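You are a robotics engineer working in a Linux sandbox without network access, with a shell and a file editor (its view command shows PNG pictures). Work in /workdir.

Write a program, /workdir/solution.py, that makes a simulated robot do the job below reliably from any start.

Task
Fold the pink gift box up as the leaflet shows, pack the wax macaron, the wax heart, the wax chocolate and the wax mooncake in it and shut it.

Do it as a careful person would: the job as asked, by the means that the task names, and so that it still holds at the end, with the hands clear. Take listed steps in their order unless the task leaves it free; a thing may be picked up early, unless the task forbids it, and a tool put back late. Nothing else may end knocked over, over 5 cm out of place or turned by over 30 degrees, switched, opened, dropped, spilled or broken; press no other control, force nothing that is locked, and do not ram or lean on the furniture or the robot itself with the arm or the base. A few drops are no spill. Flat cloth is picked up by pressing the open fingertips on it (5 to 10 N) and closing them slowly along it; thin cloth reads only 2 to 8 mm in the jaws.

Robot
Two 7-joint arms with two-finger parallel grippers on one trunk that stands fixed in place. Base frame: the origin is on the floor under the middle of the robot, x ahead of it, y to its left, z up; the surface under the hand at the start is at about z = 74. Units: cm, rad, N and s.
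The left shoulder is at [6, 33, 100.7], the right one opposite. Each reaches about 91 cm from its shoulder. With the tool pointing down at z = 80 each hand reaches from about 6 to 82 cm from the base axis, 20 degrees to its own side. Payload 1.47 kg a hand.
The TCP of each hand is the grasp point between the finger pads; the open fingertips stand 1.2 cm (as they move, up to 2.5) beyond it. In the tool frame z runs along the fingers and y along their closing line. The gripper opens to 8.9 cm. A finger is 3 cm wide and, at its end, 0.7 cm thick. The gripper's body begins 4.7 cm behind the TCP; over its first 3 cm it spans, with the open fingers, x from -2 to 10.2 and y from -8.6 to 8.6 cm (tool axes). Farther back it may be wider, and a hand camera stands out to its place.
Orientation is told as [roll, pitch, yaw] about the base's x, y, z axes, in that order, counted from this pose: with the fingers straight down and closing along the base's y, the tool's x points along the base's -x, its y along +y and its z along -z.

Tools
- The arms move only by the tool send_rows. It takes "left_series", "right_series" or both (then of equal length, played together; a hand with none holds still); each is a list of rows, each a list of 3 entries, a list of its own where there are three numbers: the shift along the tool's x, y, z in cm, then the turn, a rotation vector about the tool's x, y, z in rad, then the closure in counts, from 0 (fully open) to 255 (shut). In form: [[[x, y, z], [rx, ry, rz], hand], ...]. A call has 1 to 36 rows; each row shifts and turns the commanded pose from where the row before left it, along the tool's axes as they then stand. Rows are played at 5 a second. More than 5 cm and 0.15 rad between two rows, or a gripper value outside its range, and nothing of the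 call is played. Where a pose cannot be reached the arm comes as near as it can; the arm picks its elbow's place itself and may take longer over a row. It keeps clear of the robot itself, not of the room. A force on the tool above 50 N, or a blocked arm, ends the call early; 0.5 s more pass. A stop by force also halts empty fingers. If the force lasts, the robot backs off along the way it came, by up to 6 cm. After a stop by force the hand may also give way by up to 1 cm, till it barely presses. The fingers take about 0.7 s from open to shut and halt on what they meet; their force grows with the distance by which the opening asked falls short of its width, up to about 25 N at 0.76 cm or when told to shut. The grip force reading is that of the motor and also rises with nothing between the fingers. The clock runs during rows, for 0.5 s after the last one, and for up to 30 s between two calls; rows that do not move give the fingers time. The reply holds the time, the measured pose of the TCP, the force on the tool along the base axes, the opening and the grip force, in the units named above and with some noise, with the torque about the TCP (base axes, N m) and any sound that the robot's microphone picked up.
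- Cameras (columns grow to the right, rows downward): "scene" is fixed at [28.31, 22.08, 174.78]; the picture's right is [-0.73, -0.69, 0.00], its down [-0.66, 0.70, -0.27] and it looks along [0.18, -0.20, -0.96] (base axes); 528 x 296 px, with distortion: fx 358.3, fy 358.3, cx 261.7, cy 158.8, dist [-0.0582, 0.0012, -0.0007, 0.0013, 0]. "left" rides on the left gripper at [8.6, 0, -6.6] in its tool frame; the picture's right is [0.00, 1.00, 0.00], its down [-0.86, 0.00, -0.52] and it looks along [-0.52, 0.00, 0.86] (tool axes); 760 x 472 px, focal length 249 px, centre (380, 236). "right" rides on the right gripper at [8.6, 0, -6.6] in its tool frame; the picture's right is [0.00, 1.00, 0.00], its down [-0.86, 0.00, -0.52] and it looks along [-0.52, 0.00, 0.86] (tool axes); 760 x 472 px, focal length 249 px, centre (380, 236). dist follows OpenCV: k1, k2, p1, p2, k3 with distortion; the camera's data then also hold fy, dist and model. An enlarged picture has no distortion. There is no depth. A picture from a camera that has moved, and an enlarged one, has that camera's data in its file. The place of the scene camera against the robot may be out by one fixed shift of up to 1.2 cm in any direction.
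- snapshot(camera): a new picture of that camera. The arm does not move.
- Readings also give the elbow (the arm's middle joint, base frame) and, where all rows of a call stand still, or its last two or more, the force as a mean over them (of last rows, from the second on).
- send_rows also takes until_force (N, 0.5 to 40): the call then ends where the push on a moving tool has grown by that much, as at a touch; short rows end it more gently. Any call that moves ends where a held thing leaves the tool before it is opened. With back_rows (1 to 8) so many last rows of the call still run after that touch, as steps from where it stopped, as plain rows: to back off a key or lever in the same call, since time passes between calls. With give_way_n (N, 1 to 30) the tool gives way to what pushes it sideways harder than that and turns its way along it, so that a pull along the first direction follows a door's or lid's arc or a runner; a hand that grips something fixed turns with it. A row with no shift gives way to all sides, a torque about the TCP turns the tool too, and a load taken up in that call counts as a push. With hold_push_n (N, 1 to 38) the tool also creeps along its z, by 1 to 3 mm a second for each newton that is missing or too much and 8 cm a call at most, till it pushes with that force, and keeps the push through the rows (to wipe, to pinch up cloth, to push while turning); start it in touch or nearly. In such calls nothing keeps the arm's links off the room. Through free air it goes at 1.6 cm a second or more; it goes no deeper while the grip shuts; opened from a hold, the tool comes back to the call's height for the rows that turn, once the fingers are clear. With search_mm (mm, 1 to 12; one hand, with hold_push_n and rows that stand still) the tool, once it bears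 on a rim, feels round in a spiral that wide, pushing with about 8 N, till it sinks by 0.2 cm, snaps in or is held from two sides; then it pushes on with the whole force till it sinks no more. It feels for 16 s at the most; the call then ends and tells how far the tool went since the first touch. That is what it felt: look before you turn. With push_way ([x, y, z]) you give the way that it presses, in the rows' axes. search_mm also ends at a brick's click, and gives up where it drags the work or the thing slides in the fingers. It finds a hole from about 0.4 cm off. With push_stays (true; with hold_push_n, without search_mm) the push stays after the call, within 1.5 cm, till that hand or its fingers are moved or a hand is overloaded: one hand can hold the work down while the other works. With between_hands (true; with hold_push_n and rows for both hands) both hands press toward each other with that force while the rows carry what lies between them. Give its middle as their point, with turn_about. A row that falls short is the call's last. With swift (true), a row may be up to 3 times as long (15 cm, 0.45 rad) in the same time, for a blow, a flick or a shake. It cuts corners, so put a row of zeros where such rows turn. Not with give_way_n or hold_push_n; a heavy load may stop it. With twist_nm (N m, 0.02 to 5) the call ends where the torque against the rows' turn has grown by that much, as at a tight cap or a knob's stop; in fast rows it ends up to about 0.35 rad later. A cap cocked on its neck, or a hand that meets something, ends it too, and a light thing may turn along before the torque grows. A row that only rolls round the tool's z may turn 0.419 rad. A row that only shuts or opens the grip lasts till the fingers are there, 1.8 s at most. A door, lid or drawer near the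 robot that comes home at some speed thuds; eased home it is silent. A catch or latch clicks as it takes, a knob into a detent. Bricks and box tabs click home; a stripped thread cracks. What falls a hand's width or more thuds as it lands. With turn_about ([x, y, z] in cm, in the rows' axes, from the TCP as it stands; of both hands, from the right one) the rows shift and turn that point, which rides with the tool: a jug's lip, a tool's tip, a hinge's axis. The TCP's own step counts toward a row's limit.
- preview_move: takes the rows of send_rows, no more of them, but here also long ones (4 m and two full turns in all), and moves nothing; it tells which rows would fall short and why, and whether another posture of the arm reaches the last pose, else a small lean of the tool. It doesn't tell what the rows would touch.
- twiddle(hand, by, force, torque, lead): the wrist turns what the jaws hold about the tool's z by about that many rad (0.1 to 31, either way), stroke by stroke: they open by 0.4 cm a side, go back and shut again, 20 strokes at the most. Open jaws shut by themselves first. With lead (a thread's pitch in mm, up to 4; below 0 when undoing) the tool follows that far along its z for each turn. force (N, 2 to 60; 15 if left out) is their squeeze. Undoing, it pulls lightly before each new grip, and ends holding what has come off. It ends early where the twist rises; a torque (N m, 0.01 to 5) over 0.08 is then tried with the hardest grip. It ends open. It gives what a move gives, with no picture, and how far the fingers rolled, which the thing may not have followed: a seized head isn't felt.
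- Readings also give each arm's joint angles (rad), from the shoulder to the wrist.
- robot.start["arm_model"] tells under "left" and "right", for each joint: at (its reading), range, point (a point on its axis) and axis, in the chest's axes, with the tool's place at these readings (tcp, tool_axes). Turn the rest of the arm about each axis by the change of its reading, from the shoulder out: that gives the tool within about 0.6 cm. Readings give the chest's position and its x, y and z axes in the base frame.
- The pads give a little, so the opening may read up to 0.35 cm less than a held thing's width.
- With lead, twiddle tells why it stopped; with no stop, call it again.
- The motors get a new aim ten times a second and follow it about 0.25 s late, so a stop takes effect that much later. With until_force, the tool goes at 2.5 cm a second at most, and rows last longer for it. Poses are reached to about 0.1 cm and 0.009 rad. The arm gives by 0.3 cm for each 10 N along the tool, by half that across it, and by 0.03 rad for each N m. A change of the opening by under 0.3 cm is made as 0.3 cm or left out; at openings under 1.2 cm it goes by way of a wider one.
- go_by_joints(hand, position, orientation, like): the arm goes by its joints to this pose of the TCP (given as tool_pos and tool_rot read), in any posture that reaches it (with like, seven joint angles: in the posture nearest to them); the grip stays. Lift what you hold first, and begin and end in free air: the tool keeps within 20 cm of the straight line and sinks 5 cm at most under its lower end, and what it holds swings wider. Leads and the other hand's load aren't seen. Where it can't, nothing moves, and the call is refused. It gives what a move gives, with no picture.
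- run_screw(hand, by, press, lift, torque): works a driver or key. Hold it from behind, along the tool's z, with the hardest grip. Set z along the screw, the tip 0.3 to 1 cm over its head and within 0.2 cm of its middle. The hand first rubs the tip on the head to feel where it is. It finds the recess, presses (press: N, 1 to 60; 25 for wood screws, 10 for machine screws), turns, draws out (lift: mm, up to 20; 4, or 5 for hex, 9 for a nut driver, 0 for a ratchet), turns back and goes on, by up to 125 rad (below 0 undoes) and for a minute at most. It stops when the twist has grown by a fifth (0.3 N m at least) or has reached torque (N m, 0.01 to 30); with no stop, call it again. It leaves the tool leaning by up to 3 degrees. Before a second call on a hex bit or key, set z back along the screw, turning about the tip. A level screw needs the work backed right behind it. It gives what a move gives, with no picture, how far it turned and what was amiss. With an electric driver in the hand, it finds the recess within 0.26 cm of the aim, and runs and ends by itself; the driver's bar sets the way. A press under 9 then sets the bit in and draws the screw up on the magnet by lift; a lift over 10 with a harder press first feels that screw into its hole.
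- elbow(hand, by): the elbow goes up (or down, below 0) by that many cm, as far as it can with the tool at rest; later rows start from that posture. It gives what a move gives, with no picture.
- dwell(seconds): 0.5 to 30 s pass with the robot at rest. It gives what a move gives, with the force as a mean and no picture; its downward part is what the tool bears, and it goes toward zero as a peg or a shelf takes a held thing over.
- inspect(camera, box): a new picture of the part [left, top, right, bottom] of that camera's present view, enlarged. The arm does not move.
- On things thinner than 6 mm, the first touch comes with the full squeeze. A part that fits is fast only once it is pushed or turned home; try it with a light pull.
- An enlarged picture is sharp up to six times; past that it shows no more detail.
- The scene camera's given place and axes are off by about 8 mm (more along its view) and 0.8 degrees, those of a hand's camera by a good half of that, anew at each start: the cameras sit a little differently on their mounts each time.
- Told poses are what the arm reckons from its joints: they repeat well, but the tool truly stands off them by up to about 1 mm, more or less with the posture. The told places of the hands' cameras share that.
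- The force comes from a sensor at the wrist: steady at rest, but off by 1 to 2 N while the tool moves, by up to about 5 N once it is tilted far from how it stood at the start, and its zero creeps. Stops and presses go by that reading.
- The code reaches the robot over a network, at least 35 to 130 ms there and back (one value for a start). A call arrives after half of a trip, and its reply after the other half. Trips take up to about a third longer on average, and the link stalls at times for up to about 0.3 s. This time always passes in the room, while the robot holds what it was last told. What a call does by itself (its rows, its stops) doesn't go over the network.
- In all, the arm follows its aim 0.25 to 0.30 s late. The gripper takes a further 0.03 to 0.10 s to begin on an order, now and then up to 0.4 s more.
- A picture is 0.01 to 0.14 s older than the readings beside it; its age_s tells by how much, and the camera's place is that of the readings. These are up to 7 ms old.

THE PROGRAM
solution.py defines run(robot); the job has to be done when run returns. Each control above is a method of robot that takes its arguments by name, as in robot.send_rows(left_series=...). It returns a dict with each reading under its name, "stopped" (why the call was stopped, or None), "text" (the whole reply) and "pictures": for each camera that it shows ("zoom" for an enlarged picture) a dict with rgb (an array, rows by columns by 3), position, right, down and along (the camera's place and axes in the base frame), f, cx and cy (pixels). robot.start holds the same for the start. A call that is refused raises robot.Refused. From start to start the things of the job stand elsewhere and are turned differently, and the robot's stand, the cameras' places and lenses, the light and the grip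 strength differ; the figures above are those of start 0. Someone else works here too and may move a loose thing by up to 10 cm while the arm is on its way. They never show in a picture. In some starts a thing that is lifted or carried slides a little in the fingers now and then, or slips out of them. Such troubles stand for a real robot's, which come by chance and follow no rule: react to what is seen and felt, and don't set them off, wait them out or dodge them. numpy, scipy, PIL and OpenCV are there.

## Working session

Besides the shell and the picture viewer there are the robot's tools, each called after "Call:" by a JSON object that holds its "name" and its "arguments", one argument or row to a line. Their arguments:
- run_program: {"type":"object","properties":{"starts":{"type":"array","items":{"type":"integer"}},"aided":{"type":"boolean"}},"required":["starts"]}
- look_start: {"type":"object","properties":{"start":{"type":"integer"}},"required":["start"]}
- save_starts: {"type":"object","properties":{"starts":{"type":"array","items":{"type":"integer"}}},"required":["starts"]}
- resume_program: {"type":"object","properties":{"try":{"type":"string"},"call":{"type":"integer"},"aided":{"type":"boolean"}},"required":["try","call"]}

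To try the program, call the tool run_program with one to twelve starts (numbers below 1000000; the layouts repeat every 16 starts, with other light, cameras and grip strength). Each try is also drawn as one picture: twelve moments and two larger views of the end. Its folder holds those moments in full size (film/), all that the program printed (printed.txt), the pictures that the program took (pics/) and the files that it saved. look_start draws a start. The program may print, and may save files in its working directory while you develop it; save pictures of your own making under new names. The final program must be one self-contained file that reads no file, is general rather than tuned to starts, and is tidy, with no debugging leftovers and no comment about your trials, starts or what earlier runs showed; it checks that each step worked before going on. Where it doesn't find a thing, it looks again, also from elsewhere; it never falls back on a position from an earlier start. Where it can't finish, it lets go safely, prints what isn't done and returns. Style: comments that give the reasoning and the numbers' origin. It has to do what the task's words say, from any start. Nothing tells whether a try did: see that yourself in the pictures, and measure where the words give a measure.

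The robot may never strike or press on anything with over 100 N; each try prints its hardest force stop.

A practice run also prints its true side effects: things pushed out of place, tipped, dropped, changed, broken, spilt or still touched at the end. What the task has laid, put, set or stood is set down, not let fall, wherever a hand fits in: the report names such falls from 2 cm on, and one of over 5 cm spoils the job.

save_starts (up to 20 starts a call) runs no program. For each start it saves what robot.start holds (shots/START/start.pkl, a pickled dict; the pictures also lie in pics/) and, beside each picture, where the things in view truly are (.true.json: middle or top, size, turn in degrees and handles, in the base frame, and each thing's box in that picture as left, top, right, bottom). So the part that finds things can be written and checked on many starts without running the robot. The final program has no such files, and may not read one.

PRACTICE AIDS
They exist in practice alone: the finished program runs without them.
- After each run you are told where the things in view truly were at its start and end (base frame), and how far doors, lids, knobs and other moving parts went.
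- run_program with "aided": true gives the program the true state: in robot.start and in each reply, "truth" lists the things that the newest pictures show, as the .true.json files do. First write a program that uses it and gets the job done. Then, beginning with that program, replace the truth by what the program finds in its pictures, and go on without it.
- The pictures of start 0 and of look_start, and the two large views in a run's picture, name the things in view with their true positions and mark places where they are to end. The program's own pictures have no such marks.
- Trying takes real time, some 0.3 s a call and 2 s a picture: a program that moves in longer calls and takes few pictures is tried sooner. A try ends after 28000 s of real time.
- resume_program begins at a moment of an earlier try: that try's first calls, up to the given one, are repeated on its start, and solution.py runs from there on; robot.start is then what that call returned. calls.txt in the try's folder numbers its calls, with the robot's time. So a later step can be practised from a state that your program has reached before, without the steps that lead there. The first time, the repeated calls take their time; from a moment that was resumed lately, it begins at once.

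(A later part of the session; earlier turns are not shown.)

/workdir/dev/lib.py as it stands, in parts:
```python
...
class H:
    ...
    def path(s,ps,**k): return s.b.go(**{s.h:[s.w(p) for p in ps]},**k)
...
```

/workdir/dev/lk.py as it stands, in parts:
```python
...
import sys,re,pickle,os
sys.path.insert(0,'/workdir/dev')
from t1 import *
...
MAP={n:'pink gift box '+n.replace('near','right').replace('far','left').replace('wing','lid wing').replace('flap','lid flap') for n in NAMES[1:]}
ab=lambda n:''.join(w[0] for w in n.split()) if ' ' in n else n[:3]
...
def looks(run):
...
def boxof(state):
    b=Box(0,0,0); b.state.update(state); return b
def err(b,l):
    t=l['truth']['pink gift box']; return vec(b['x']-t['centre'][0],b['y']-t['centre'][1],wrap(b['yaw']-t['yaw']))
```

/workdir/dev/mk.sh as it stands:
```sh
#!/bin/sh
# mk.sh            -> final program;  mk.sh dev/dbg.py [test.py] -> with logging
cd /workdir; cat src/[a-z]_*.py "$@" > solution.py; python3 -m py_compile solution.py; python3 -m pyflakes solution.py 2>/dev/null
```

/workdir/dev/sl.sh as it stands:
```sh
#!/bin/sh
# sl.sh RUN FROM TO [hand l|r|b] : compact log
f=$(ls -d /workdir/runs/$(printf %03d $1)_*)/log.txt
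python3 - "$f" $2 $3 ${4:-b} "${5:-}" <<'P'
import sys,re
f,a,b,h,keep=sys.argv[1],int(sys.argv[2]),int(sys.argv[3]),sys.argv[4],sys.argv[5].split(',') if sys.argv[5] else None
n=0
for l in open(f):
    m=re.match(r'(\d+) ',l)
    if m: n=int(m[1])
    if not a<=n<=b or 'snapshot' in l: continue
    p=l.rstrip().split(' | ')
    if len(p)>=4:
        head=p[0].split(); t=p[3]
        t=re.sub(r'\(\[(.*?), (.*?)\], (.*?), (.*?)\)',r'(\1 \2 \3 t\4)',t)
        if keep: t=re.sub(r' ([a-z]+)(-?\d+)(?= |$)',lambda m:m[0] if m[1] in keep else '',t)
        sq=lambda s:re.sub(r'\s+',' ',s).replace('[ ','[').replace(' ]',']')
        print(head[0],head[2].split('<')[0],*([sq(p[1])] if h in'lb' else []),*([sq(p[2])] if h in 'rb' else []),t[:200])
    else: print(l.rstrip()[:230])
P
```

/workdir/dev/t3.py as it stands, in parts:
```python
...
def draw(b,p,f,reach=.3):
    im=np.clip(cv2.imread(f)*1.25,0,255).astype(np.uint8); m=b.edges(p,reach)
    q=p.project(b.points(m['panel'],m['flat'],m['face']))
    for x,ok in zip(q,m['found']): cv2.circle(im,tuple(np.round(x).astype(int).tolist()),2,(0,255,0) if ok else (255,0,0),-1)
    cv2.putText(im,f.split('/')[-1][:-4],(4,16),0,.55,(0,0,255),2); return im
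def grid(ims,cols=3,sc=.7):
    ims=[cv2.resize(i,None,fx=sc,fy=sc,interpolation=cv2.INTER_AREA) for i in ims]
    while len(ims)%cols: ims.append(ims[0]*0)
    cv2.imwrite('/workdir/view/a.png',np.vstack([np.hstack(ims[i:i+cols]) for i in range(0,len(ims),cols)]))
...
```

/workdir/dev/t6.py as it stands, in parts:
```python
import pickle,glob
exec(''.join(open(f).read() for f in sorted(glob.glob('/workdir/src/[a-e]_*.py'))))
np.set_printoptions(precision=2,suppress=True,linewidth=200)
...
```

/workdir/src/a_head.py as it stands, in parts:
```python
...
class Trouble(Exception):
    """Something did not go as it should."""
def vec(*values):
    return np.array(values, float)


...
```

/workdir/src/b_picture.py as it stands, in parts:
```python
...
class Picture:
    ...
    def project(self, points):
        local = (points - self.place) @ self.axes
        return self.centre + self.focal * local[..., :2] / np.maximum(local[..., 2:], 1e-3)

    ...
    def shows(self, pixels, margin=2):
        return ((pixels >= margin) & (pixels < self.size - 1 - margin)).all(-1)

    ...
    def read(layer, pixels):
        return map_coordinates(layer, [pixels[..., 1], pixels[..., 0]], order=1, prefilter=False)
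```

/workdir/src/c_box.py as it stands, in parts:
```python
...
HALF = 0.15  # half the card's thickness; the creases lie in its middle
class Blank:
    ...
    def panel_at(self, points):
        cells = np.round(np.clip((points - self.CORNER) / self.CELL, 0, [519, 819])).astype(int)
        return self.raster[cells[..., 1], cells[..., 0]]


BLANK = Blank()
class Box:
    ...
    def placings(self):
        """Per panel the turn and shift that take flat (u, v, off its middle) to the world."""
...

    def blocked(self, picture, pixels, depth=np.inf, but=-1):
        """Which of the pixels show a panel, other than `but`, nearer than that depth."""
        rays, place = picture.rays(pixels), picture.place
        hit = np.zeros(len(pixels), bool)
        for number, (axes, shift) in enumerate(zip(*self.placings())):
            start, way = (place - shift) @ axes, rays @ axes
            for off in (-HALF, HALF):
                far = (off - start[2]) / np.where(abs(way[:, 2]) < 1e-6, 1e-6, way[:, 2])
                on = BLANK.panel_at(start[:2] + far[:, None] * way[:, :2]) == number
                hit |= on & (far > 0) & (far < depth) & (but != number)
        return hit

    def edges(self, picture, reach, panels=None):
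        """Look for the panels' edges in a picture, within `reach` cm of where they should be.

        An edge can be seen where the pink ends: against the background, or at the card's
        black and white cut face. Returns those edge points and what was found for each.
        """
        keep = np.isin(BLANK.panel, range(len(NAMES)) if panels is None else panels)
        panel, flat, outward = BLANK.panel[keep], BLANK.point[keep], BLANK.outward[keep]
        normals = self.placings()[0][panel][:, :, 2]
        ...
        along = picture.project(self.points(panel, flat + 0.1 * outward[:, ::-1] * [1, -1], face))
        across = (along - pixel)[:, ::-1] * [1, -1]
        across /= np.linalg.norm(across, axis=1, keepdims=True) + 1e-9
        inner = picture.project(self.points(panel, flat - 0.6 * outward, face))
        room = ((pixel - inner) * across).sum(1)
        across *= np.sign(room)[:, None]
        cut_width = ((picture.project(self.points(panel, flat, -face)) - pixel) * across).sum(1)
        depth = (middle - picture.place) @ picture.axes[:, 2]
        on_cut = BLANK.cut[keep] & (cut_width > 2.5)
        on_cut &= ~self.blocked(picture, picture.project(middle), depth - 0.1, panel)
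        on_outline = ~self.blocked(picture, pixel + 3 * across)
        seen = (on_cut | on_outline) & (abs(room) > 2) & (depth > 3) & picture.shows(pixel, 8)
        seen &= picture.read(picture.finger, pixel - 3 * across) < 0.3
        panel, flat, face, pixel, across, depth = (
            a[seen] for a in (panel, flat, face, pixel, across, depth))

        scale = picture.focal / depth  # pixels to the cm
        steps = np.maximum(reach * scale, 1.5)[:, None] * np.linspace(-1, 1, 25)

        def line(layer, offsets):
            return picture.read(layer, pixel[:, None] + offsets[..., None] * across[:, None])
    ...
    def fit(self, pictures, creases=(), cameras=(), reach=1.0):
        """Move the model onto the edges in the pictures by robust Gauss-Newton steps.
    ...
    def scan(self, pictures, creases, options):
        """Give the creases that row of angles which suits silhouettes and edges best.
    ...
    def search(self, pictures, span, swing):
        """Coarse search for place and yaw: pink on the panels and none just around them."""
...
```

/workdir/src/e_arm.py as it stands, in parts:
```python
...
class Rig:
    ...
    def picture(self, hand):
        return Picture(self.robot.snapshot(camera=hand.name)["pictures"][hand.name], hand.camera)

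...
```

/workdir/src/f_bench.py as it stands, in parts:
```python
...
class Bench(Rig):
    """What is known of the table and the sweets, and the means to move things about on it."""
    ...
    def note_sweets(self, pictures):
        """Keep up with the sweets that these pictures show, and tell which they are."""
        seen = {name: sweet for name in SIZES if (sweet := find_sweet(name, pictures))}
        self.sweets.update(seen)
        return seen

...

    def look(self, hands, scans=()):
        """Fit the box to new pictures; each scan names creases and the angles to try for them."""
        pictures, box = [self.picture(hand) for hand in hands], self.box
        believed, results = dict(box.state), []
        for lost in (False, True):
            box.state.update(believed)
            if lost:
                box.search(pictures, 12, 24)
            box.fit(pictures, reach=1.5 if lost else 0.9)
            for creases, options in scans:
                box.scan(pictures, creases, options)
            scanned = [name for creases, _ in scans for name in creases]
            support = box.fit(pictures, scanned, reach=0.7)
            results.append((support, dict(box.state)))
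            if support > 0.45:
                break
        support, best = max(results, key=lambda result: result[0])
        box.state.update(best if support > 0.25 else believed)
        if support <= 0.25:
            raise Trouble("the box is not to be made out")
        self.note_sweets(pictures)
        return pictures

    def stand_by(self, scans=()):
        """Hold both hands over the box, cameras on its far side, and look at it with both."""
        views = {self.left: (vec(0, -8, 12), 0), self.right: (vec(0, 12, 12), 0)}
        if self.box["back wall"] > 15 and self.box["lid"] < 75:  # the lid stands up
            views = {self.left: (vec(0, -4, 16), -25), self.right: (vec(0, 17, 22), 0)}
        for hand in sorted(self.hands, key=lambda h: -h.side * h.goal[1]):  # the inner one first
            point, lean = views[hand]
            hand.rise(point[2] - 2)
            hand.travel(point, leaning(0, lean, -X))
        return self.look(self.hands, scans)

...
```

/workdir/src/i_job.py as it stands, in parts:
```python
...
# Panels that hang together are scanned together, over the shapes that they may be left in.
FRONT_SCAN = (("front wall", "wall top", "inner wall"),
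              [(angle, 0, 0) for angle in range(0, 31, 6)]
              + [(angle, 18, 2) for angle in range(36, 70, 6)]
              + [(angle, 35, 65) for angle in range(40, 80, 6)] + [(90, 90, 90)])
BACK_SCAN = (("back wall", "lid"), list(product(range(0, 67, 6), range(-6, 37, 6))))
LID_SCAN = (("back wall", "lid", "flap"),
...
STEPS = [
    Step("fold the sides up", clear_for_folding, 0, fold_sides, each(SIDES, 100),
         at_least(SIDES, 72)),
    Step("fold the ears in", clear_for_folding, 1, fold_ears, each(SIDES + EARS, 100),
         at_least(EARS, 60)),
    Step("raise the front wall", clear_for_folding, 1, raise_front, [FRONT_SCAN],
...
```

View /workdir/view/a.png

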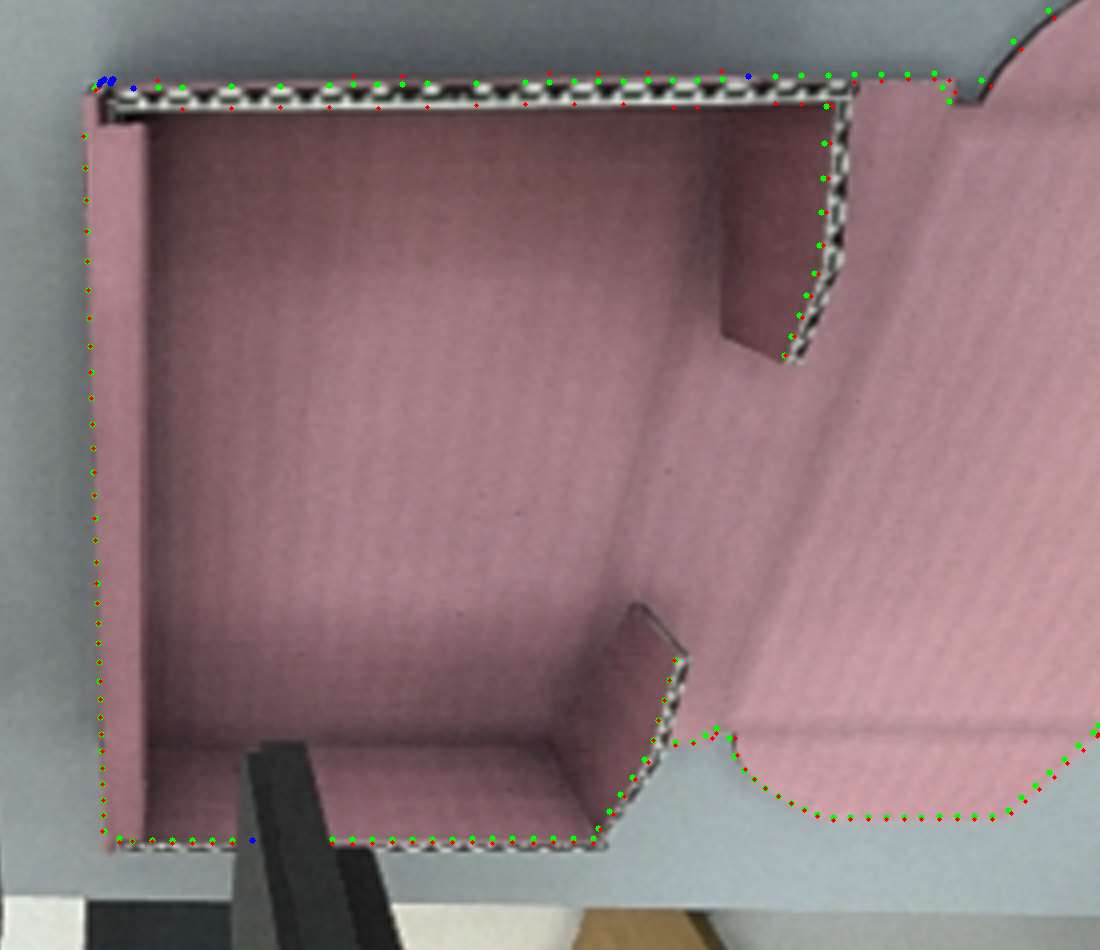

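```bash
cd /workdir && cat > dev/ed.py <<'E'
def sub(p,a,b,n=1):
    p='/workdir/src/'+p if '/' not in p else p
    s=open(p).read(); assert s.count(a)>=1,(p,a); open(p,'w').write(s.replace(a,b) if n==0 else s.replace(a,b,n))
def between(p,a,b,new):
    p='/workdir/src/'+p if '/' not in p else p
    s=open(p).read(); i=s.index(a); j=s.index(b,i+1) if b else len(s); open(p,'w').write(s[:i]+new+s[j:])
A,B,C,D,E,F,G,H,I='a_head.py b_picture.py c_box.py d_table.py e_arm.py f_bench.py g_fold.py h_lid.py i_job.py'.split()
E
python3 - <<'E'
import sys; sys.path.insert(0,'/workdir/dev')
from ed import *
between(C,'    def blocked(','    def edges(','''    def blocked(self, picture, pixels, depth=np.inf, but=-1):
        """Which of the pixels show a panel, other than `but`, nearer than that depth."""
        rays, place = picture.rays(pixels), picture.place
        hit = np.zeros(len(pixels), bool)
        for number, (axes, shift) in enumerate(zip(*self.placings())):
            start, way = (place - shift) @ axes, rays @ axes
            slope = np.where(abs(way[:, 2]) < 1e-6, 1e-6, way[:, 2])
            enter, leave = np.sort((vec(-HALF, HALF)[:, None] - start[2]) / slope, 0)
            # A ray that runs along inside the card is tried where it passes the panel's middle.
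            middle = BLANK.corner[BLANK.corner_panel == number].mean(0)
            passing = np.clip(way[:, :2] @ (middle - start[:2]) / (way ** 2).sum(1), enter, leave)
            for far in (enter, passing, leave):
                on = BLANK.panel_at(start[:2] + far[:, None] * way[:, :2]) == number
                hit |= on & (far > 0) & (far < depth) & (but != number)
        return hit

''')
sub(C,'''        on_cut = BLANK.cut[keep] & (cut_width > 2.5)
        on_cut &= ~self.blocked(picture, picture.project(middle), depth - 0.1, panel)
        on_outline = ~self.blocked(picture, pixel + 3 * across)
        seen = (on_cut | on_outline) & (abs(room) > 2) & (depth > 3) & picture.shows(pixel, 8)
''','''        on_cut = BLANK.cut[keep] & (cut_width > 2.5)
        on_outline = ~self.blocked(picture, pixel + 3 * across)
        seen = (on_cut | on_outline) & (abs(room) > 2) & (depth > 3) & picture.shows(pixel, 8)
        seen &= ~self.blocked(picture, pixel - 1.5 * across, depth - 0.4, panel)
''')
between(F,'    def look(','    def stand_by(','''    def look(self, hands, scans=()):
        """Fit the box to new pictures; each scan names creases and the angles to try for them."""
        pictures, box = [self.picture(hand) for hand in hands], self.box
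        believed, scanned = dict(box.state), [name for creases, _ in scans for name in creases]
        best, most = None, 0.4  # a wrong fit finds a third of its edges at most
        for case in ("in place", "nudged", "moved"):
            box.state.update(believed)
            if case == "moved":
                box.search(pictures, 12, 24)
            if case != "in place":
                box.fit(pictures, reach=1.5)
            for creases, options in scans:
                box.scan(pictures, creases, options)
            support = box.fit(pictures, scanned, reach=0.8)
            if support > most:
                best, most = dict(box.state), support + 0.05
            if support > 0.8:
                break
        box.state.update(best or believed)
        if not best:
            raise Trouble("the box is not to be made out")
        self.note_sweets(pictures)
        return pictures

''')
between(I,'FRONT_SCAN =','BACK_SCAN','''FRONT_SCAN = (("front wall", "wall top", "inner wall"),
              [(angle, 0, 0) for angle in range(0, 31, 5)]
              + list(product(range(35, 71, 5), (15, 35, 55), (0, 20, 40, 60))) + [(90, 90, 90)])
''')
E
cat > dev/rl.py <<'E'
import sys; sys.path.insert(0,'/workdir/dev')
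from lk import *
exec(''.join(open(f).read() for f in sorted(glob.glob('/workdir/src/[e-i]_*.py'))))
def relook(l,scans):
    be=Bench.__new__(Bench); b=be.box=boxof(l['before']); P=l['P'](); t=time.time(); it=iter(P)
    be.picture=lambda h:next(it); be.note_sweets=lambda p:0
    try: be.look(l['hands'],scans)
    except Trouble as e: print(e,end=' ')
    sc=[n for c,_ in scans for n in c]
    print(l['n'],len(P),'s%.2f'%b.support(P),err(b,l),' '.join('%s%d/%d'%(ab(k),round(b[k]),round(l['truth'].get(MAP[k],{'now':-99})['now'])) for k in sc),'%.1fs'%(time.time()-t))
    return b,P
def scans_of(l):
    key=[n for c,_ in l['scans'] for n in c]
    if key==['back wall']: return [BACK_SCAN]
    if 'near wing' in key: return STEPS[5].scans
    m=[s.scans for s in STEPS if [n for c,_ in s.scans for n in c]==key]
    return m[0] if key and m else ()
if __name__=='__main__':
  for run in map(int,sys.argv[1].split(',')):
    ims=[]; sel=list(map(int,sys.argv[2].split(','))) if len(sys.argv)>2 else None
    for l in looks(run):
        if sel and l['n'] not in sel: continue
        b,P=relook(l,scans_of(l))
        if sel: ims+=[draw(b,p,f) for p,f in zip(P,l['files'])]
    if sel: grid(ims,2,.9)
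E
python3 dev/rl.py 66,68 | awk 'NR<13 || NR>38'
```

```text
165 1 s0.80 [-0.08 -0.06 -0.01]  0.7s
211 2 s0.97 [-0.13  0.04 -0.09] fw47/46 wt10/13 iw16/1 1.6s
217 1 s0.93 [-0.11  0.02 -0.06]  0.1s
227 2 s0.95 [-0.03  0.04  0.31]  0.2s
245 1 s0.64 [ 0.   -0.22 -0.03]  0.7s
285 2 s0.94 [-0.1   0.05 -0.47] fw51/50 wt54/56 iw39/36 5.6s
291 1 s0.81 [-0.06 -0.12 -0.69]  0.1s
301 2 s0.82 [-0.07  0.06 -0.05]  0.2s
307 1 s0.79 [-0.02 -0.15 -0.26]  0.8s
317 2 s0.97 [-0.11  0.01 -0.33]  0.2s
335 1 s0.61 [-0.06 -0.17 -0.52]  0.7s
375 2 s0.90 [-0.05  0.02 -0.03] fw51/50 wt56/56 iw41/41 5.8s
640 2 s0.96 [-0.02  0.01  0.19] fw51/50 wt57/56 iw62/44 1.8s
217 1 s0.93 [-0.13  0.07 -0.03]  0.1s
227 2 s0.95 [-0.03  0.    0.25]  0.2s
245 1 s0.63 [ 0.   -0.18 -0.79]  0.8s
291 2 s0.94 [-0.08 -0.01 -0.58] fw88/89 wt89/89 iw90/90 1.8s
313 2 s0.93 [-0.1  -0.04 -0.56]  0.2s
335 2 s0.90 [-0.09 -0.02 -0.55]  0.2s
340 1 s0.90 [-0.11 -0.22 -0.51]  0.1s
360 2 s0.93 [-0.03 -0.04  0.23] bw40/0 lid15/18 1.7s
365 1 s0.78 [-0.05 -0.06  0.21]  0.3s
420 2 s0.86 [-0.09 -0.11  0.03] bw36/38 lid10/18 fw100/98 nw112/92 fla93/36 3.0s
481 2 s0.82 [-0.05 -0.15  0.35]  0.2s
525 1 s0.87 [-0.05 -0.06 -0.07]  0.1s
539 2 s0.89 [-0.04 -0.07 -0.54] bw88/87 lid90/93 fla86/85 0.8s
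583 1 s0.84 [-0.12 -0.1   0.38]  0.1s
596 2 s0.89 [-0.12 -0.11 -0.24] bw88/87 lid90/94 fla86/84 0.8s
642 1 s0.84 [-0.03 -0.12 -0.13]  0.1s
656 2 s0.88 [-0.01 -0.13 -0.62] bw88/87 lid90/93 fla86/84 0.8s
700 1 s0.85 [-0.05 -0.14  0.36]  0.1s
713 2 s0.88 [-0.11 -0.08 -0.33] bw88/87 lid89/93 fla86/84 0.8s
```

```bash
cd /workdir && sh dev/mk.sh dev/dbg.py
```

```text
(no output)
```

Call:
{"name": "run_program", "arguments": {
  "starts": [2,0,1],
  "aided": true
}}

```text
start 2: the program ran to its end; ended at 976 s after 598 calls; force stops 0; side effects: none; picture: runs/069_start2/film.png
truly, at the start (base frame, cm): pink gift box middle [48.9, -6.1, 74.1], turned 177.0 degrees; wax macaron middle [53.3, 21.7, 75.0], turned -23.0 degrees; pink gift box inside top [48.9, -6.3, 74.3], turned 177.0 degrees; wax heart middle [69.8, 13.6, 74.9], turned -86.0 degrees; wax chocolate middle [51.3, -37.0, 74.8], turned 177.0 degrees; wax mooncake middle [69.6, -29.9, 74.9], turned -21.0 degrees; core pin middle [47.0, 30.5, 77.3], turned -90.0 degrees; pink gift box inner wall middle [49.5, 6.3, 74.1], turned to 0.0 degrees (shut 90.0, open 0.0); pink gift box right lid wing middle [39.5, -21.1, 74.1], turned to 0.0 degrees (shut 90.0, open 0.0); pink gift box wall top middle [49.4, 4.1, 74.1], turned to -0.0 degrees (shut 90.0, open 0.0); pink gift box right front ear middle [39.7, 2.4, 74.1], turned to -0.0 degrees (shut 90.0, open 0.0); pink gift box lid middle [48.1, -21.3, 74.1], turned to -0.0 degrees (shut 90.0, open 0.0); pink gift box front wall middle [49.3, 1.8, 74.1], turned to -0.0 degrees (shut 90.0, open 0.0); core pin middle [47.0, 34.5, 77.3], turned -90.0 degrees; pink gift box lid flap middle [47.7, -28.2, 74.1], turned to 0.0 degrees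 (shut 90.0, open 0.0); pink gift box right back ear middle [38.9, -13.4, 74.1], turned to 0.0 degrees (shut 90.0, open 0.0)
truly, at the end (base frame, cm): pink gift box middle [51.9, 1.7, 74.1], turned -177.0 degrees; pink gift box inside top [51.9, 1.6, 74.3], turned -177.0 degrees; core pin middle [47.0, 30.5, 77.3], turned -90.0 degrees; core pin middle [47.0, 34.5, 77.3], turned -90.0 degrees; core pin middle [47.0, 38.5, 77.3], turned -90.0 degrees; core pin middle [47.0, 42.5, 77.3], turned -90.0 degrees; pin block middle [47.0, 36.5, 75.0], turned -90.0 degrees; brass thumb nut middle [57.0, 32.5, 74.8], turned -90.0 degrees; brass thumb nut middle [57.0, 40.0, 74.8], turned -90.0 degrees; pink gift box wall top middle [51.6, 7.3, 78.0], turned to 91.5 degrees (shut 90.0, open 0.0); pink gift box front wall middle [51.6, 7.7, 76.1], turned to 89.3 degrees (shut 90.0, open 0.0); pink gift box lid flap middle [51.6, 6.5, 76.6], turned to 84.5 degrees (shut 90.0, open 0.0); pink gift box inner wall middle [51.6, 7.0, 76.1], turned to 89.2 degrees (shut 90.0, open 0.0); pink gift box left front ear middle [56.8, 7.6, 76.1], turned to 89.5 degrees (shut 90.0, open 0.0); pink gift box back wall middle [52.2, -4.3, 76.1], turned to 86.7 degrees (shut 90.0, open 0.0); pink gift box right side middle [44.2, 1.4, 76.1], turned to 89.2 degrees (shut 90.0, open 0.0)
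truly, parts that move: pink gift box inner wall turns from 90 (shut) to 0 (open) degrees: 0 at the start, -0.9 to 109 on the way, 89.2 at the end; pink gift box right lid wing turns from 90 (shut) to 0 (open) degrees: 0 at the start, -0.3 to 163.4 on the way, 97.3 at the end; pink gift box wall top turns from 90 (shut) to 0 (open) degrees: -0 at the start, -1.4 to 98.4 on the way, 91.5 at the end; pink gift box right front ear turns from 90 (shut) to 0 (open) degrees: -0 at the start, -27.9 to 153.4 on the way, 89.5 at the end; pink gift box lid turns from 90 (shut) to 0 (open) degrees: -0 at the start, -2.7 to 93 on the way, 93 at the end; pink gift box front wall turns from 90 (shut) to 0 (open) degrees: -0 at the start, -0 to 90.8 on the way, 89.3 at the end; pink gift box lid flap turns from 90 (shut) to 0 (open) degrees: 0 at the start, -7.1 to 105.7 on the way, 84.5 at the end; pink gift box right back ear turns from 90 (shut) to 0 (open) degrees: 0 at the start, -27.9 to 154.4 on the way, 89.2 at the end
survey edge 37.75 [ 48.75  -5.99 177.09] mac[53.  21.5][-0.3 -0.2] hea[70.  13.4][ 0.2 -0.2] cho[ 51.2 -36.9][-0.1  0.1] moo[ 69.4 -29.9][-0.2  0. ]
places [(52.0, 0.0), (52.0, 0.0), (52.0, 1.0)]
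  ! 20 rise:688<slide:973 stopped in row 3 (right hand): the held thing left the tool; the commanded pose is now the measured one
look 125 stand_by:930 s0.95 [51.55 -0.19 -0.83] err [-0.05  0.01  0.17] fs86/85 ns87/87
look 169 stand_by:930 s0.94 [51.41 -0.14 -0.71] err [-0.09  0.06  0.29] fs80/80 ns81/80 fbe89/88 ffe89/88 nbe90/90 nfe91/90
look 227 stand_by:930 s0.95 [51.23 -0.28 -0.82] err [-0.07  0.02  0.18] fw49/46 wt13/14 iw0/1
  ! 273 roll_front:1335 stopped in row 1 (left hand): the held thing left the tool; the commanded pose is now the measured one
  ! 283 roll_front:1340 stopped in row 1 (left hand): the held thing left the tool; the commanded pose is now the measured one
look 315 stand_by:930 s0.84 [51.79  0.67  1.98] err [-0.11  0.07 -0.02] fw88/89 wt90/90 iw90/89
plan 317 right chocolate [ 51.2 -37. ] -> [47.2 12.4] pick -3 put 2 lean 0
plan 339 right mooncake [ 69.4 -29.9] -> [57.6 12.4] pick 102 put 101 lean 0
look 385 stand_by:930 s0.93 [51.81  0.66  1.92] err [-0.09  0.06 -0.08] bw43/0 lid3/1
  ! 405 fold_wing:1466<fold_lid_edges:1504 stopped in row 7 (right hand): the held thing left the tool; the commanded pose is now the measured one
look 445 stand_by:930 s0.88 [52.21  0.72  2.31] err [0.01 0.12 0.31] bw37/44 lid3/0 fw78/96 nw98/98 fla38/38
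look 471 stand_by:930 s0.91 [52.18  0.69  1.95] err [-0.02  0.09 -0.05] bw44/40 lid1/1 fw101/100 nw99/98 fla31/30
plan 472 left macaron [53.2 21.7] -> [55.5 -1.9] pick -23 put 91 lean -34
plan 486 left heart [70.3 13.7] -> [49.1 -2.1] pick 123 put 91 lean -34
plan 500 left chocolate [47.3 12.3] -> [55.1  2.8] pick 93 put 91 lean 34
plan 514 left mooncake [57.3 12.3] -> [48.9  2.5] pick 87 put 91 lean 34
  ! 555 step:1544<shut_lid:1555 stopped in row 1 (right hand): the held thing left the tool; the commanded pose is now the measured one
  ! 566 shut_lid:1557 stopped in row 2 (right hand): the held thing left the tool; the commanded pose is now the measured one
look 594 stand_by:930 s0.80 [51.9   1.68  2.81] err [-0.   -0.02 -0.19] bw87/87 lid92/93 fla83/84
The box is folded, packed and shut.
end calls 598 clock 976.0 real 1037

start 0: the program ran to its end; ended at 243 s after 182 calls; force stops 0; side effects: none; picture: runs/069_start0/film.png
truly, at the start (base frame, cm): pink gift box middle [49.5, -2.1, 74.1], turned -167.0 degrees; wax macaron middle [52.2, 24.7, 75.0], turned -151.0 degrees; pink gift box inside top [49.5, -2.2, 74.3], turned -167.0 degrees; wax heart middle [64.6, 36.2, 74.9], turned 125.0 degrees; wax chocolate middle [62.0, -28.6, 74.8], turned 67.0 degrees; wax mooncake middle [43.3, -27.6, 74.9], turned -128.0 degrees; pink gift box right back ear middle [42.0, -11.9, 74.1], turned to 0.0 degrees (shut 90.0, open 0.0); pink gift box right lid wing middle [44.7, -19.1, 74.1], turned to 0.0 degrees (shut 90.0, open 0.0); pink gift box back wall middle [51.3, -9.7, 74.1], turned to -0.0 degrees (shut 90.0, open 0.0); pink gift box lid middle [53.0, -16.9, 74.1], turned to -0.0 degrees (shut 90.0, open 0.0); pink gift box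 right side middle [40.1, -4.3, 74.1], turned to 0.0 degrees (shut 90.0, open 0.0); pink gift box lid flap middle [54.6, -23.6, 74.1], turned to 0.0 degrees (shut 90.0, open 0.0); pink gift box left lid wing middle [61.5, -15.1, 74.1], turned to 0.0 degrees (shut 90.0, open 0.0); core pin middle [47.0, 35.5, 77.3], turned -90.0 degrees; pink gift box left back ear middle [60.6, -7.4, 74.1], turned to 0.0 degrees (shut 90.0, open 0.0); pink gift box right front ear middle [38.3, 3.5, 74.1], turned to -0.0 degrees (shut 90.0, open 0.0)
truly, at the end (base frame, cm): pink gift box middle [46.8, 0.3, 74.1], turned -176.0 degrees; wax macaron middle [52.2, 24.7, 75.0], turned -151.0 degrees; pink gift box inside top [46.8, 0.1, 74.3], turned -176.0 degrees; wax heart middle [64.6, 36.2, 74.9], turned 125.0 degrees; wax chocolate middle [62.0, -28.6, 74.8], turned 67.0 degrees; wax mooncake middle [42.7, -28.8, 74.9], turned -129.0 degrees; core pin middle [47.0, 35.5, 77.3], turned -90.0 degrees; core pin middle [47.0, 39.5, 77.3], turned -90.0 degrees; pink gift box lid flap middle [48.2, -21.8, 74.2], turned to -0.0 degrees (shut 90.0, open 0.0); pin block middle [47.0, 41.5, 75.0], turned -90.0 degrees; pink gift box right lid wing middle [39.2, -15.7, 74.2], turned to 0.2 degrees (shut 90.0, open 0.0); pink gift box lid middle [47.8, -14.9, 74.2], turned to 0.0 degrees (shut 90.0, open 0.0); pink gift box inner wall middle [46.0, 12.6, 74.2], turned to -0.0 degrees (shut 90.0, open 0.0); pink gift box wall top middle [46.2, 10.4, 74.2], turned to -0.0 degrees (shut 90.0, open 0.0); pink gift box left lid wing middle [56.4, -14.6, 74.2], turned to 0.2 degrees (shut 90.0, open 0.0); pink gift box right back ear middle [37.7, -8.1, 74.2], turned to 0.3 degrees (shut 90.0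, open 0.0)
truly, parts that move: pink gift box right back ear turns from 90 (shut) to 0 (open) degrees: 0 at the start, 0 to 0.4 on the way, 0.3 at the end; pink gift box right lid wing turns from 90 (shut) to 0 (open) degrees: 0 at the start, 0 to 0.2 on the way, 0.2 at the end; pink gift box back wall turns from 90 (shut) to 0 (open) degrees: -0 at the start, -0 to -0 on the way, -0 at the end; pink gift box lid turns from 90 (shut) to 0 (open) degrees: -0 at the start, -0 to -0 on the way, 0 at the end; pink gift box right side turns from 90 (shut) to 0 (open) degrees: 0 at the start, 0 to 0.4 on the way, 0.4 at the end; pink gift box lid flap turns from 90 (shut) to 0 (open) degrees: 0 at the start, 0 to 0 on the way, -0 at the end; pink gift box left lid wing turns from 90 (shut) to 0 (open) degrees: 0 at the start, 0 to 0.2 on the way, 0.2 at the end; pink gift box left back ear turns from 90 (shut) to 0 (open) degrees: 0 at the start, 0 to 0.3 on the way, 0.3 at the end
survey edge 37.75 [ 49.51  -2.04 193.47] mac[52.3 24.7][0.1 0. ] hea[64.3 36. ][-0.3 -0.2] cho[ 62.  -28.6][-0.  0.] moo[ 43.3 -27.6][-0. -0.]
places [(47.25, 0.0), (47.25, 0.0), (47.25, 1.0)]
plan 11 right mooncake [ 43.3 -27.6] -> [ 42.8 -28.8] pick 8 put 6 lean 0
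  ! 42 rise:688<slide:973 stopped in row 3 (right hand): the held thing left the tool; the commanded pose is now the measured one
Stopped, since the box could not be brought to a clear place. Not done: fold the sides up; fold the ears in; raise the front wall; roll it over; raise the back wall; fold the wings and the flap in; pack the sweets; shut the lid.
end calls 182 clock 242.6 real 187

start 1: the program ran to its end; ended at 1114 s after 687 calls; force stops 0; side effects: none; picture: runs/069_start1/film.png
truly, at the start (base frame, cm): pink gift box middle [43.9, -6.8, 74.1], turned 168.0 degrees; wax macaron middle [34.3, 20.4, 75.0], turned -105.0 degrees; pink gift box inside top [43.8, -6.9, 74.3], turned 168.0 degrees; wax heart middle [46.1, 23.7, 74.9], turned 133.0 degrees; wax chocolate middle [40.8, -44.0, 74.8], turned 107.0 degrees; wax mooncake middle [67.7, -29.0, 74.9], turned -156.0 degrees; pink gift box left lid wing middle [49.0, -23.7, 74.1], turned to 0.0 degrees (shut 90.0, open 0.0); pink gift box lid flap middle [39.1, -28.4, 74.1], turned to 0.0 degrees (shut 90.0, open 0.0); core pin middle [37.0, 30.5, 77.3], turned -90.0 degrees; pink gift box inner wall middle [46.5, 5.4, 74.1], turned to 0.0 degrees (shut 90.0, open 0.0); pink gift box wall top middle [46.1, 3.2, 74.1], turned to -0.0 degrees (shut 90.0, open 0.0); pink gift box lid middle [40.6, -21.6, 74.1], turned to -0.0 degrees (shut 90.0, open 0.0); pink gift box front wall middle [45.6, 0.9, 74.1], turned to -0.0 degrees (shut 90.0, open 0.0); pink gift box right front ear middle [36.2, 3.1, 74.1], turned to -0.0 degrees (shut 90.0, open 0.0); core pin middle [37.0, 34.5, 77.3], turned -90.0 degrees; pink gift box left back ear middle [51.6, -16.4, 74.1],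 turned to 0.0 degrees (shut 90.0, open 0.0)
truly, at the end (base frame, cm): pink gift box middle [45.9, 0.5, 74.1], turned -176.0 degrees; pink gift box inside top [45.9, 0.3, 74.3], turned -176.0 degrees; core pin middle [37.0, 30.5, 77.3], turned -90.0 degrees; core pin middle [37.0, 34.5, 77.3], turned -90.0 degrees; core pin middle [37.0, 38.5, 77.3], turned -90.0 degrees; brass thumb nut middle [47.0, 32.5, 74.8], turned -90.0 degrees; core pin middle [37.0, 42.5, 77.3], turned -90.0 degrees; pin block middle [37.0, 36.5, 75.0], turned -90.0 degrees; brass thumb nut middle [47.0, 40.0, 74.8], turned -90.0 degrees; pink gift box wall top middle [45.4, 6.0, 78.0], turned to 90.9 degrees (shut 90.0, open 0.0); pink gift box front wall middle [45.4, 6.4, 76.1], turned to 89.3 degrees (shut 90.0, open 0.0); pink gift box inner wall middle [45.4, 5.7, 76.1], turned to 89.7 degrees (shut 90.0, open 0.0); pink gift box lid flap middle [45.5, 5.3, 76.4], turned to 83.7 degrees (shut 90.0, open 0.0); pink gift box back wall middle [46.3, -5.5, 76.1], turned to 86.8 degrees (shut 90.0, open 0.0); pink gift box left front ear middle [50.7, 6.4, 76.1], turned to 89.5 degrees (shut 90.0, open 0.0); pink gift box left back ear middle [51.7, -4.7, 76.1], turned to 89.2 degrees (shut 90.0, open 0.0)
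truly, parts that move: pink gift box left lid wing turns from 90 (shut) to 0 (open) degrees: 0 at the start, -0.5 to 165.2 on the way, 98.7 at the end; pink gift box lid flap turns from 90 (shut) to 0 (open) degrees: 0 at the start, -10.7 to 107.3 on the way, 83.7 at the end; pink gift box inner wall turns from 90 (shut) to 0 (open) degrees: 0 at the start, -0.7 to 103.1 on the way, 89.7 at the end; pink gift box wall top turns from 90 (shut) to 0 (open) degrees: -0 at the start, -1.1 to 98.5 on the way, 90.9 at the end; pink gift box lid turns from 90 (shut) to 0 (open) degrees: -0 at the start, -1.4 to 93.9 on the way, 93.8 at the end; pink gift box front wall turns from 90 (shut) to 0 (open) degrees: -0 at the start, -0 to 90.8 on the way, 89.3 at the end; pink gift box right front ear turns from 90 (shut) to 0 (open) degrees: -0 at the start, -35.4 to 155.1 on the way, 89.5 at the end; pink gift box left back ear turns from 90 (shut) to 0 (open) degrees: 0 at the start, -21 to 150.6 on the way, 89.2 at the end
survey edge 28.25 [ 43.94  -6.87 167.69] mac[34.3 20.4][-0. -0.] hea[45.9 23.4][-0.2 -0.3] cho[ 40.9 -44.3][ 0.1 -0.3] moo[ 67.8 -29.1][ 0.1 -0.1]
places [(46.25, 0.0), (46.25, 0.0), (46.25, 1.0)]
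look 122 stand_by:930 s0.92 [46.08 -0.19 -0.98] err [-0.02 -0.09  0.02] fs76/77 ns81/82
look 165 stand_by:930 s0.94 [45.71 -0.1  -0.79] err [ 0.01 -0.1   0.21] fs80/78 ns83/82 fbe88/88 ffe90/89 nbe90/90 nfe91/90
look 216 stand_by:930 s0.96 [45.48 -0.27 -0.49] err [-0.02 -0.07  0.51] fw0/0 wt0/0 iw1/0
  ! 227 rise:688<slide:973 stopped in row 3 (right hand): the held thing left the tool; the commanded pose is now the measured one
look 293 stand_by:930 s0.95 [45.91 -0.08  0.11] err [ 0.01 -0.08  0.11] fw0/0 wt0/0 iw1/0
look 348 stand_by:930 s0.95 [45.62 -0.27  0.4 ] err [ 0.02 -0.07  0.4 ] fw46/46 wt15/15 iw1/1
look 407 stand_by:930 s0.86 [45.56 -0.08  1.85] err [ 0.06 -0.08  0.85] fw89/89 wt89/90 iw90/89
plan 409 right chocolate [ 40.9 -44.3] -> [40.8 12.4] pick 17 put 97 lean 0
plan 432 right mooncake [ 67.8 -29.1] -> [53.2 12.4] pick -146 put -106 lean -12
look 477 stand_by:930 s0.92 [45.49 -0.2   2.12] err [-0.11 -0.    0.12] bw44/0 lid3/1
  ! 497 fold_wing:1466<fold_lid_edges:1504 stopped in row 7 (right hand): the held thing left the tool; the commanded pose is now the measured one
look 537 stand_by:930 s0.83 [45.98 -0.36  3.37] err [-0.02 -0.06  0.37] bw38/45 lid4/0 fw75/98 nw96/97 fla37/38
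look 563 stand_by:930 s0.91 [46.02 -0.53  3.79] err [-0.08 -0.03  0.79] bw43/41 lid4/1 fw100/99 nw96/97 fla29/30
plan 564 left macaron [34.  20.3] -> [49.4 -3. ] pick -14 put 93 lean -34
plan 578 left heart [45.6 23.5] -> [43.  -3.4] pick -43 put 93 lean -24
plan 592 left chocolate [41.  12.4] -> [48.9  1.7] pick 98 put 93 lean 34
plan 606 left mooncake [53.1 12.6] -> [42.7  1.2] pick 96 put 93 lean 34
  ! 644 step:1544<shut_lid:1551 stopped in row 1 (right hand): the held thing left the tool; the commanded pose is now the measured one
  ! 656 shut_lid:1557 stopped in row 2 (right hand): the held thing left the tool; the commanded pose is now the measured one
look 683 stand_by:930 s0.86 [45.89  0.38  4.93] err [-0.01 -0.12  0.93] bw86/87 lid94/94 fla86/84
The box is folded, packed and shut.
end calls 687 clock 1114.0 real 1184
```

```bash
cd /workdir; sed -i 's#runs/$(printf %03d $1)_\*#runs/$(printf %03d ${1%%:*})_start$(echo $1 | grep -q : \&\& echo ${1\#\#*:} || echo "*")#' dev/sl.sh; sed -n 3p dev/sl.sh; sh dev/sl.sh 69:0 28 100 r | cut -c1-190
```

```text
f=$(ls -d /workdir/runs/$(printf %03d ${1%%:*})_start$(echo $1 | grep -q : && echo ${1##*:} || echo "*"))/log.txt
28 swing:698 r [0.05 12.03 12.02] F[0.4 0.2 0.3] w0.00 (49.5 -2.1 -167.0 t0)
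29 swing:694 r [-0.03 12.02 11.99] F[0. 0.5 0.2] w0.00 (49.5 -2.1 -167.0 t0)
look 31 stand_by:930<settle:999 s0.96 [49.49 -2.11 13.62] err [-0.01 -0.01  0.62]
32 rise:688 r [-0.05 11.91 11.98] F[0.4 0.4 0.2] w0.00 (49.5 -2.1 -167.0 t0)
33 swing:694 r [0.01 11.96 12.02] F[0.5 0.4 0.4] w0.00 (49.5 -2.1 -167.0 t0)
34 swing:694 r [0.02 2.48 10.76] F[0.2 0.6 -0.2] w0.00 (49.5 -2.1 -167.0 t0)
35 swing:698 r [0.03 2.5 11.99] F[0.1 0.4 0.3] w8.84 (49.5 -2.1 -167.0 t0)
look 36 slide:963<settle:996 s0.97 [49.61 -2.1  13.46] err [ 0.11 -0.    0.46]
37 slide:964 r [-0.01 2.5 1.57] F[0.6 0.4 0.6] w8.84 (49.5 -2.1 -167.0 t0)
38 slide:966 r [0.01 2.46 0.32] F[-0.6 -0.2 0.] w8.84 (49.5 -2.1 -167.0 t0)
39 slide:969 r [-0.15 2.4 0.25] F[3.9 0.6 14.8] w8.92 (49.6 -2.0 -167.0 t0)
40 slide:971 r [-0.55 2.48 0.1] F[-3.7 1.4 8.9] w9.07 (47.5 -0.3 -174.0 t0)
41 slide:972 r [0.01 2.42 0.05] F[-4.2 0.7 8.7] w9.12 (47.0 -0.1 -174.0 t0)
42 rise:688 r [0.65 2.55 7.78] F[-0.5 0.4 -0.7] w8.84 (46.9 -0.1 -174.0 t0)  stopped in row 3 (right hand): the held thing left the tool; the commanded pose is now the measured one
43 rise:688 r [0.55 2.44 12.03] F[-0.8 -0.7 0.3] w8.84 (46.9 -0.1 -174.0 t0)
44 swing:694 r [-0.02 11.95 13.2] F[-0.7 -0.2 -0.5] w8.84 (46.9 -0.1 -174.0 t0)
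45 swing:698 r [-0.04 11.99 12.01] F[-0.5 0.1 -0.4] w0.00 (46.9 -0.1 -174.0 t0)
46 swing:694 r [0.05 12.03 12.01] F[-0.4 0. -0.4] w0.00 (46.9 -0.1 -174.0 t0)
look 48 stand_by:930<settle:999 s0.93 [46.92 -0.19  6.54] err [ 0.02 -0.09  0.54]
49 rise:688 r [1.07 11.8 12.02] F[-0.6 0.2 -0.2] w0.00 (46.9 -0.1 -174.0 t0)
50 swing:694 r [1.01 11.73 12.03] F[-0.5 0.3 -0.7] w0.00 (46.9 -0.1 -174.0 t0)
51 swing:694 r [-0.03 2.62 10.83] F[-0.5 -0.1 -0.6] w0.00 (46.9 -0.1 -174.0 t0)
52 swing:698 r [-0.01 2.49 12.01] F[-0.6 -0. -0.4] w8.88 (46.9 -0.1 -174.0 t0)
look 53 slide:963<settle:996 s0.97 [47.01 -0.17  6.37] err [ 0.11 -0.07  0.37]
54 slide:964 r [-0.01 2.49 1.56] F[-0.5 -0.4 -0.2] w8.88 (46.9 -0.1 -174.0 t0)
55 slide:966 r [-0. 2.45 0.32] F[0.2 0.7 0.8] w8.88 (46.9 -0.1 -174.0 t0)
56 slide:969 r [-0.09 2.38 0.26] F[3.8 2.3 15.1] w8.92 (47.0 0.0 -174.0 t0)
57 slide:971 r [-0.5 2.49 0.23] F[-2.3 3.1 12.6] w8.96 (47.0 0.0 -174.0 t0)
58 slide:972 r [-0.08 2.43 0.22] F[-4. 2. 11.7] w8.96 (46.7 0.1 -174.0 t0)
59 rise:688 r [0.53 2.43 11.94] F[-0.1 0.2 -0.1] w8.88 (46.4 0.1 -174.0 t0)
60 swing:694 r [0. 12.1 13.21] F[-0.4 0.7 -0.2] w8.88 (46.4 0.1 -174.0 t0)
61 swing:698 r [0.02 12.04 12.] F[-0.1 0.2 -0.2] w0.00 (46.4 0.1 -174.0 t0)
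62 swing:694 r [-0. 12.09 12.] F[0.3 0.5 -0.4] w0.00 (46.4 0.1 -174.0 t0)
look 64 stand_by:930<settle:999 s0.91 [46.4   0.1   5.85] err [ 0.   -0.   -0.15]
65 rise:688 r [0.34 12.12 12.] F[0. 0.4 -0.4] w0.00 (46.4 0.1 -174.0 t0)
66 swing:694 r [0.36 12.11 12.02] F[-0.1 0.4 -0.2] w0.00 (46.4 0.1 -174.0 t0)
67 swing:694 r [-0.01 2.46 10.79] F[-0.1 0.5 -0.4] w0.00 (46.4 0.1 -174.0 t0)
68 swing:698 r [0.01 2.47 12.01] F[0. 0.6 -0.2] w8.88 (46.4 0.1 -174.0 t0)
look 69 slide:963<settle:996 s0.97 [46.5   0.12  5.72] err [ 0.1   0.02 -0.28]
70 slide:964 r [0.04 2.5 1.53] F[-0.2 0.4 -0.2] w8.88 (46.4 0.1 -174.0 t0)
71 slide:966 r [0.02 2.5 0.31] F[-0. -0.3 0.4] w8.88 (46.4 0.2 -174.0 t0)
72 slide:969 r [-0.08 2.39 0.24] F[5.5 3. 16.1] w8.92 (46.5 0.2 -174.0 t0)
73 slide:971 r [-0.06 2.38 0.2] F[3.6 2. 14.3] w9.00 (46.6 0.3 -175.0 t0)
74 slide:972 r [-0.06 2.43 0.19] F[3.3 0.5 13.5] w9.00 (46.6 0.3 -175.0 t0)
75 rise:688 r [0.15 2.62 12.01] F[0.1 -0.1 -0.2] w8.88 (46.5 0.2 -175.0 t0)
76 swing:694 r [-0.01 12.07 13.17] F[0.1 0.2 -0.2] w8.88 (46.5 0.2 -175.0 t0)
77 swing:698 r [-0.01 12.01 12.] F[0.1 -0. -0.] w0.00 (46.5 0.2 -175.0 t0)
78 swing:694 r [-0.02 12.06 12.] F[-0. -0.1 -0.2] w0.00 (46.5 0.2 -175.0 t0)
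look 80 stand_by:930<settle:999 s0.93 [46.53  0.18  5.6 ] err [ 0.03 -0.02  0.6 ]
81 rise:688 r [0.45 12.21 11.99] F[-0. -0.3 -0.2] w0.00 (46.5 0.2 -175.0 t0)
82 swing:694 r [0.47 12.19 12.] F[-0.1 0. -0.1] w0.00 (46.5 0.2 -175.0 t0)
83 swing:694 r [0.03 2.4 10.75] F[-0. -0. -0.2] w0.00 (46.5 0.2 -175.0 t0)
84 swing:698 r [-0.04 2.48 12.05] F[0.2 -0. -0.1] w8.88 (46.5 0.2 -175.0 t0)
look 85 slide:963<settle:996 s0.97 [46.62  0.2   5.51] err [ 0.12 -0.    0.51]
86 slide:964 r [0. 2.48 1.52] F[0.1 -0. 0.2] w8.88 (46.5 0.2 -175.0 t0)
87 slide:966 r [-0. 2.44 0.31] F[-0.6 -0. 0.5] w8.88 (46.5 0.2 -175.0 t0)
88 slide:969 r [-0.05 2.4 0.26] F[5.7 2.2 16.4] w8.92 (46.6 0.3 -175.0 t0)
89 slide:971 r [-0.1 2.25 0.19] F[3.6 1.3 13.5] w9.00 (46.6 0.3 -175.0 t0)
90 slide:972 r [-0.1 2.35 0.21] F[2.5 -0.4 12.6] w9.00 (46.6 0.3 -175.0 t0)
91 rise:688 r [0.2 2.76 11.96] F[0.1 -0.1 -0.4] w8.84 (46.5 0.2 -175.0 t0)
92 swing:694 r [0.04 11.88 13.17] F[0.2 0.1 -0.4] w8.88 (46.5 0.2 -175.0 t0)
93 swing:698 r [0.03 12.03 11.98] F[0. 0.2 -0.5] w0.00 (46.5 0.2 -175.0 t0)
94 swing:694 r [-0.05 11.96 11.97] F[-0.1 0.2 -0.7] w0.00 (46.5 0.2 -175.0 t0)
look 96 stand_by:930<settle:999 s0.93 [46.55  0.17  5.42] err [ 0.05 -0.03  0.42]
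97 rise:688 r [0.41 12.16 11.97] F[0.1 0.1 -0.6] w0.00 (46.5 0.2 -175.0 t0)
98 swing:694 r [0.43 12.17 11.99] F[-0.1 0.1 -0.8] w0.00 (46.5 0.2 -175.0 t0)
99 swing:694 r [0.04 2.52 10.8] F[0.1 -0. -0.6] w0.00 (46.5 0.2 -175.0 t0)
100 swing:698 r [0.04 2.52 11.99] F[-0. -0.1 -0.6] w8.84 (46.5 0.2 -175.0 t0)
```

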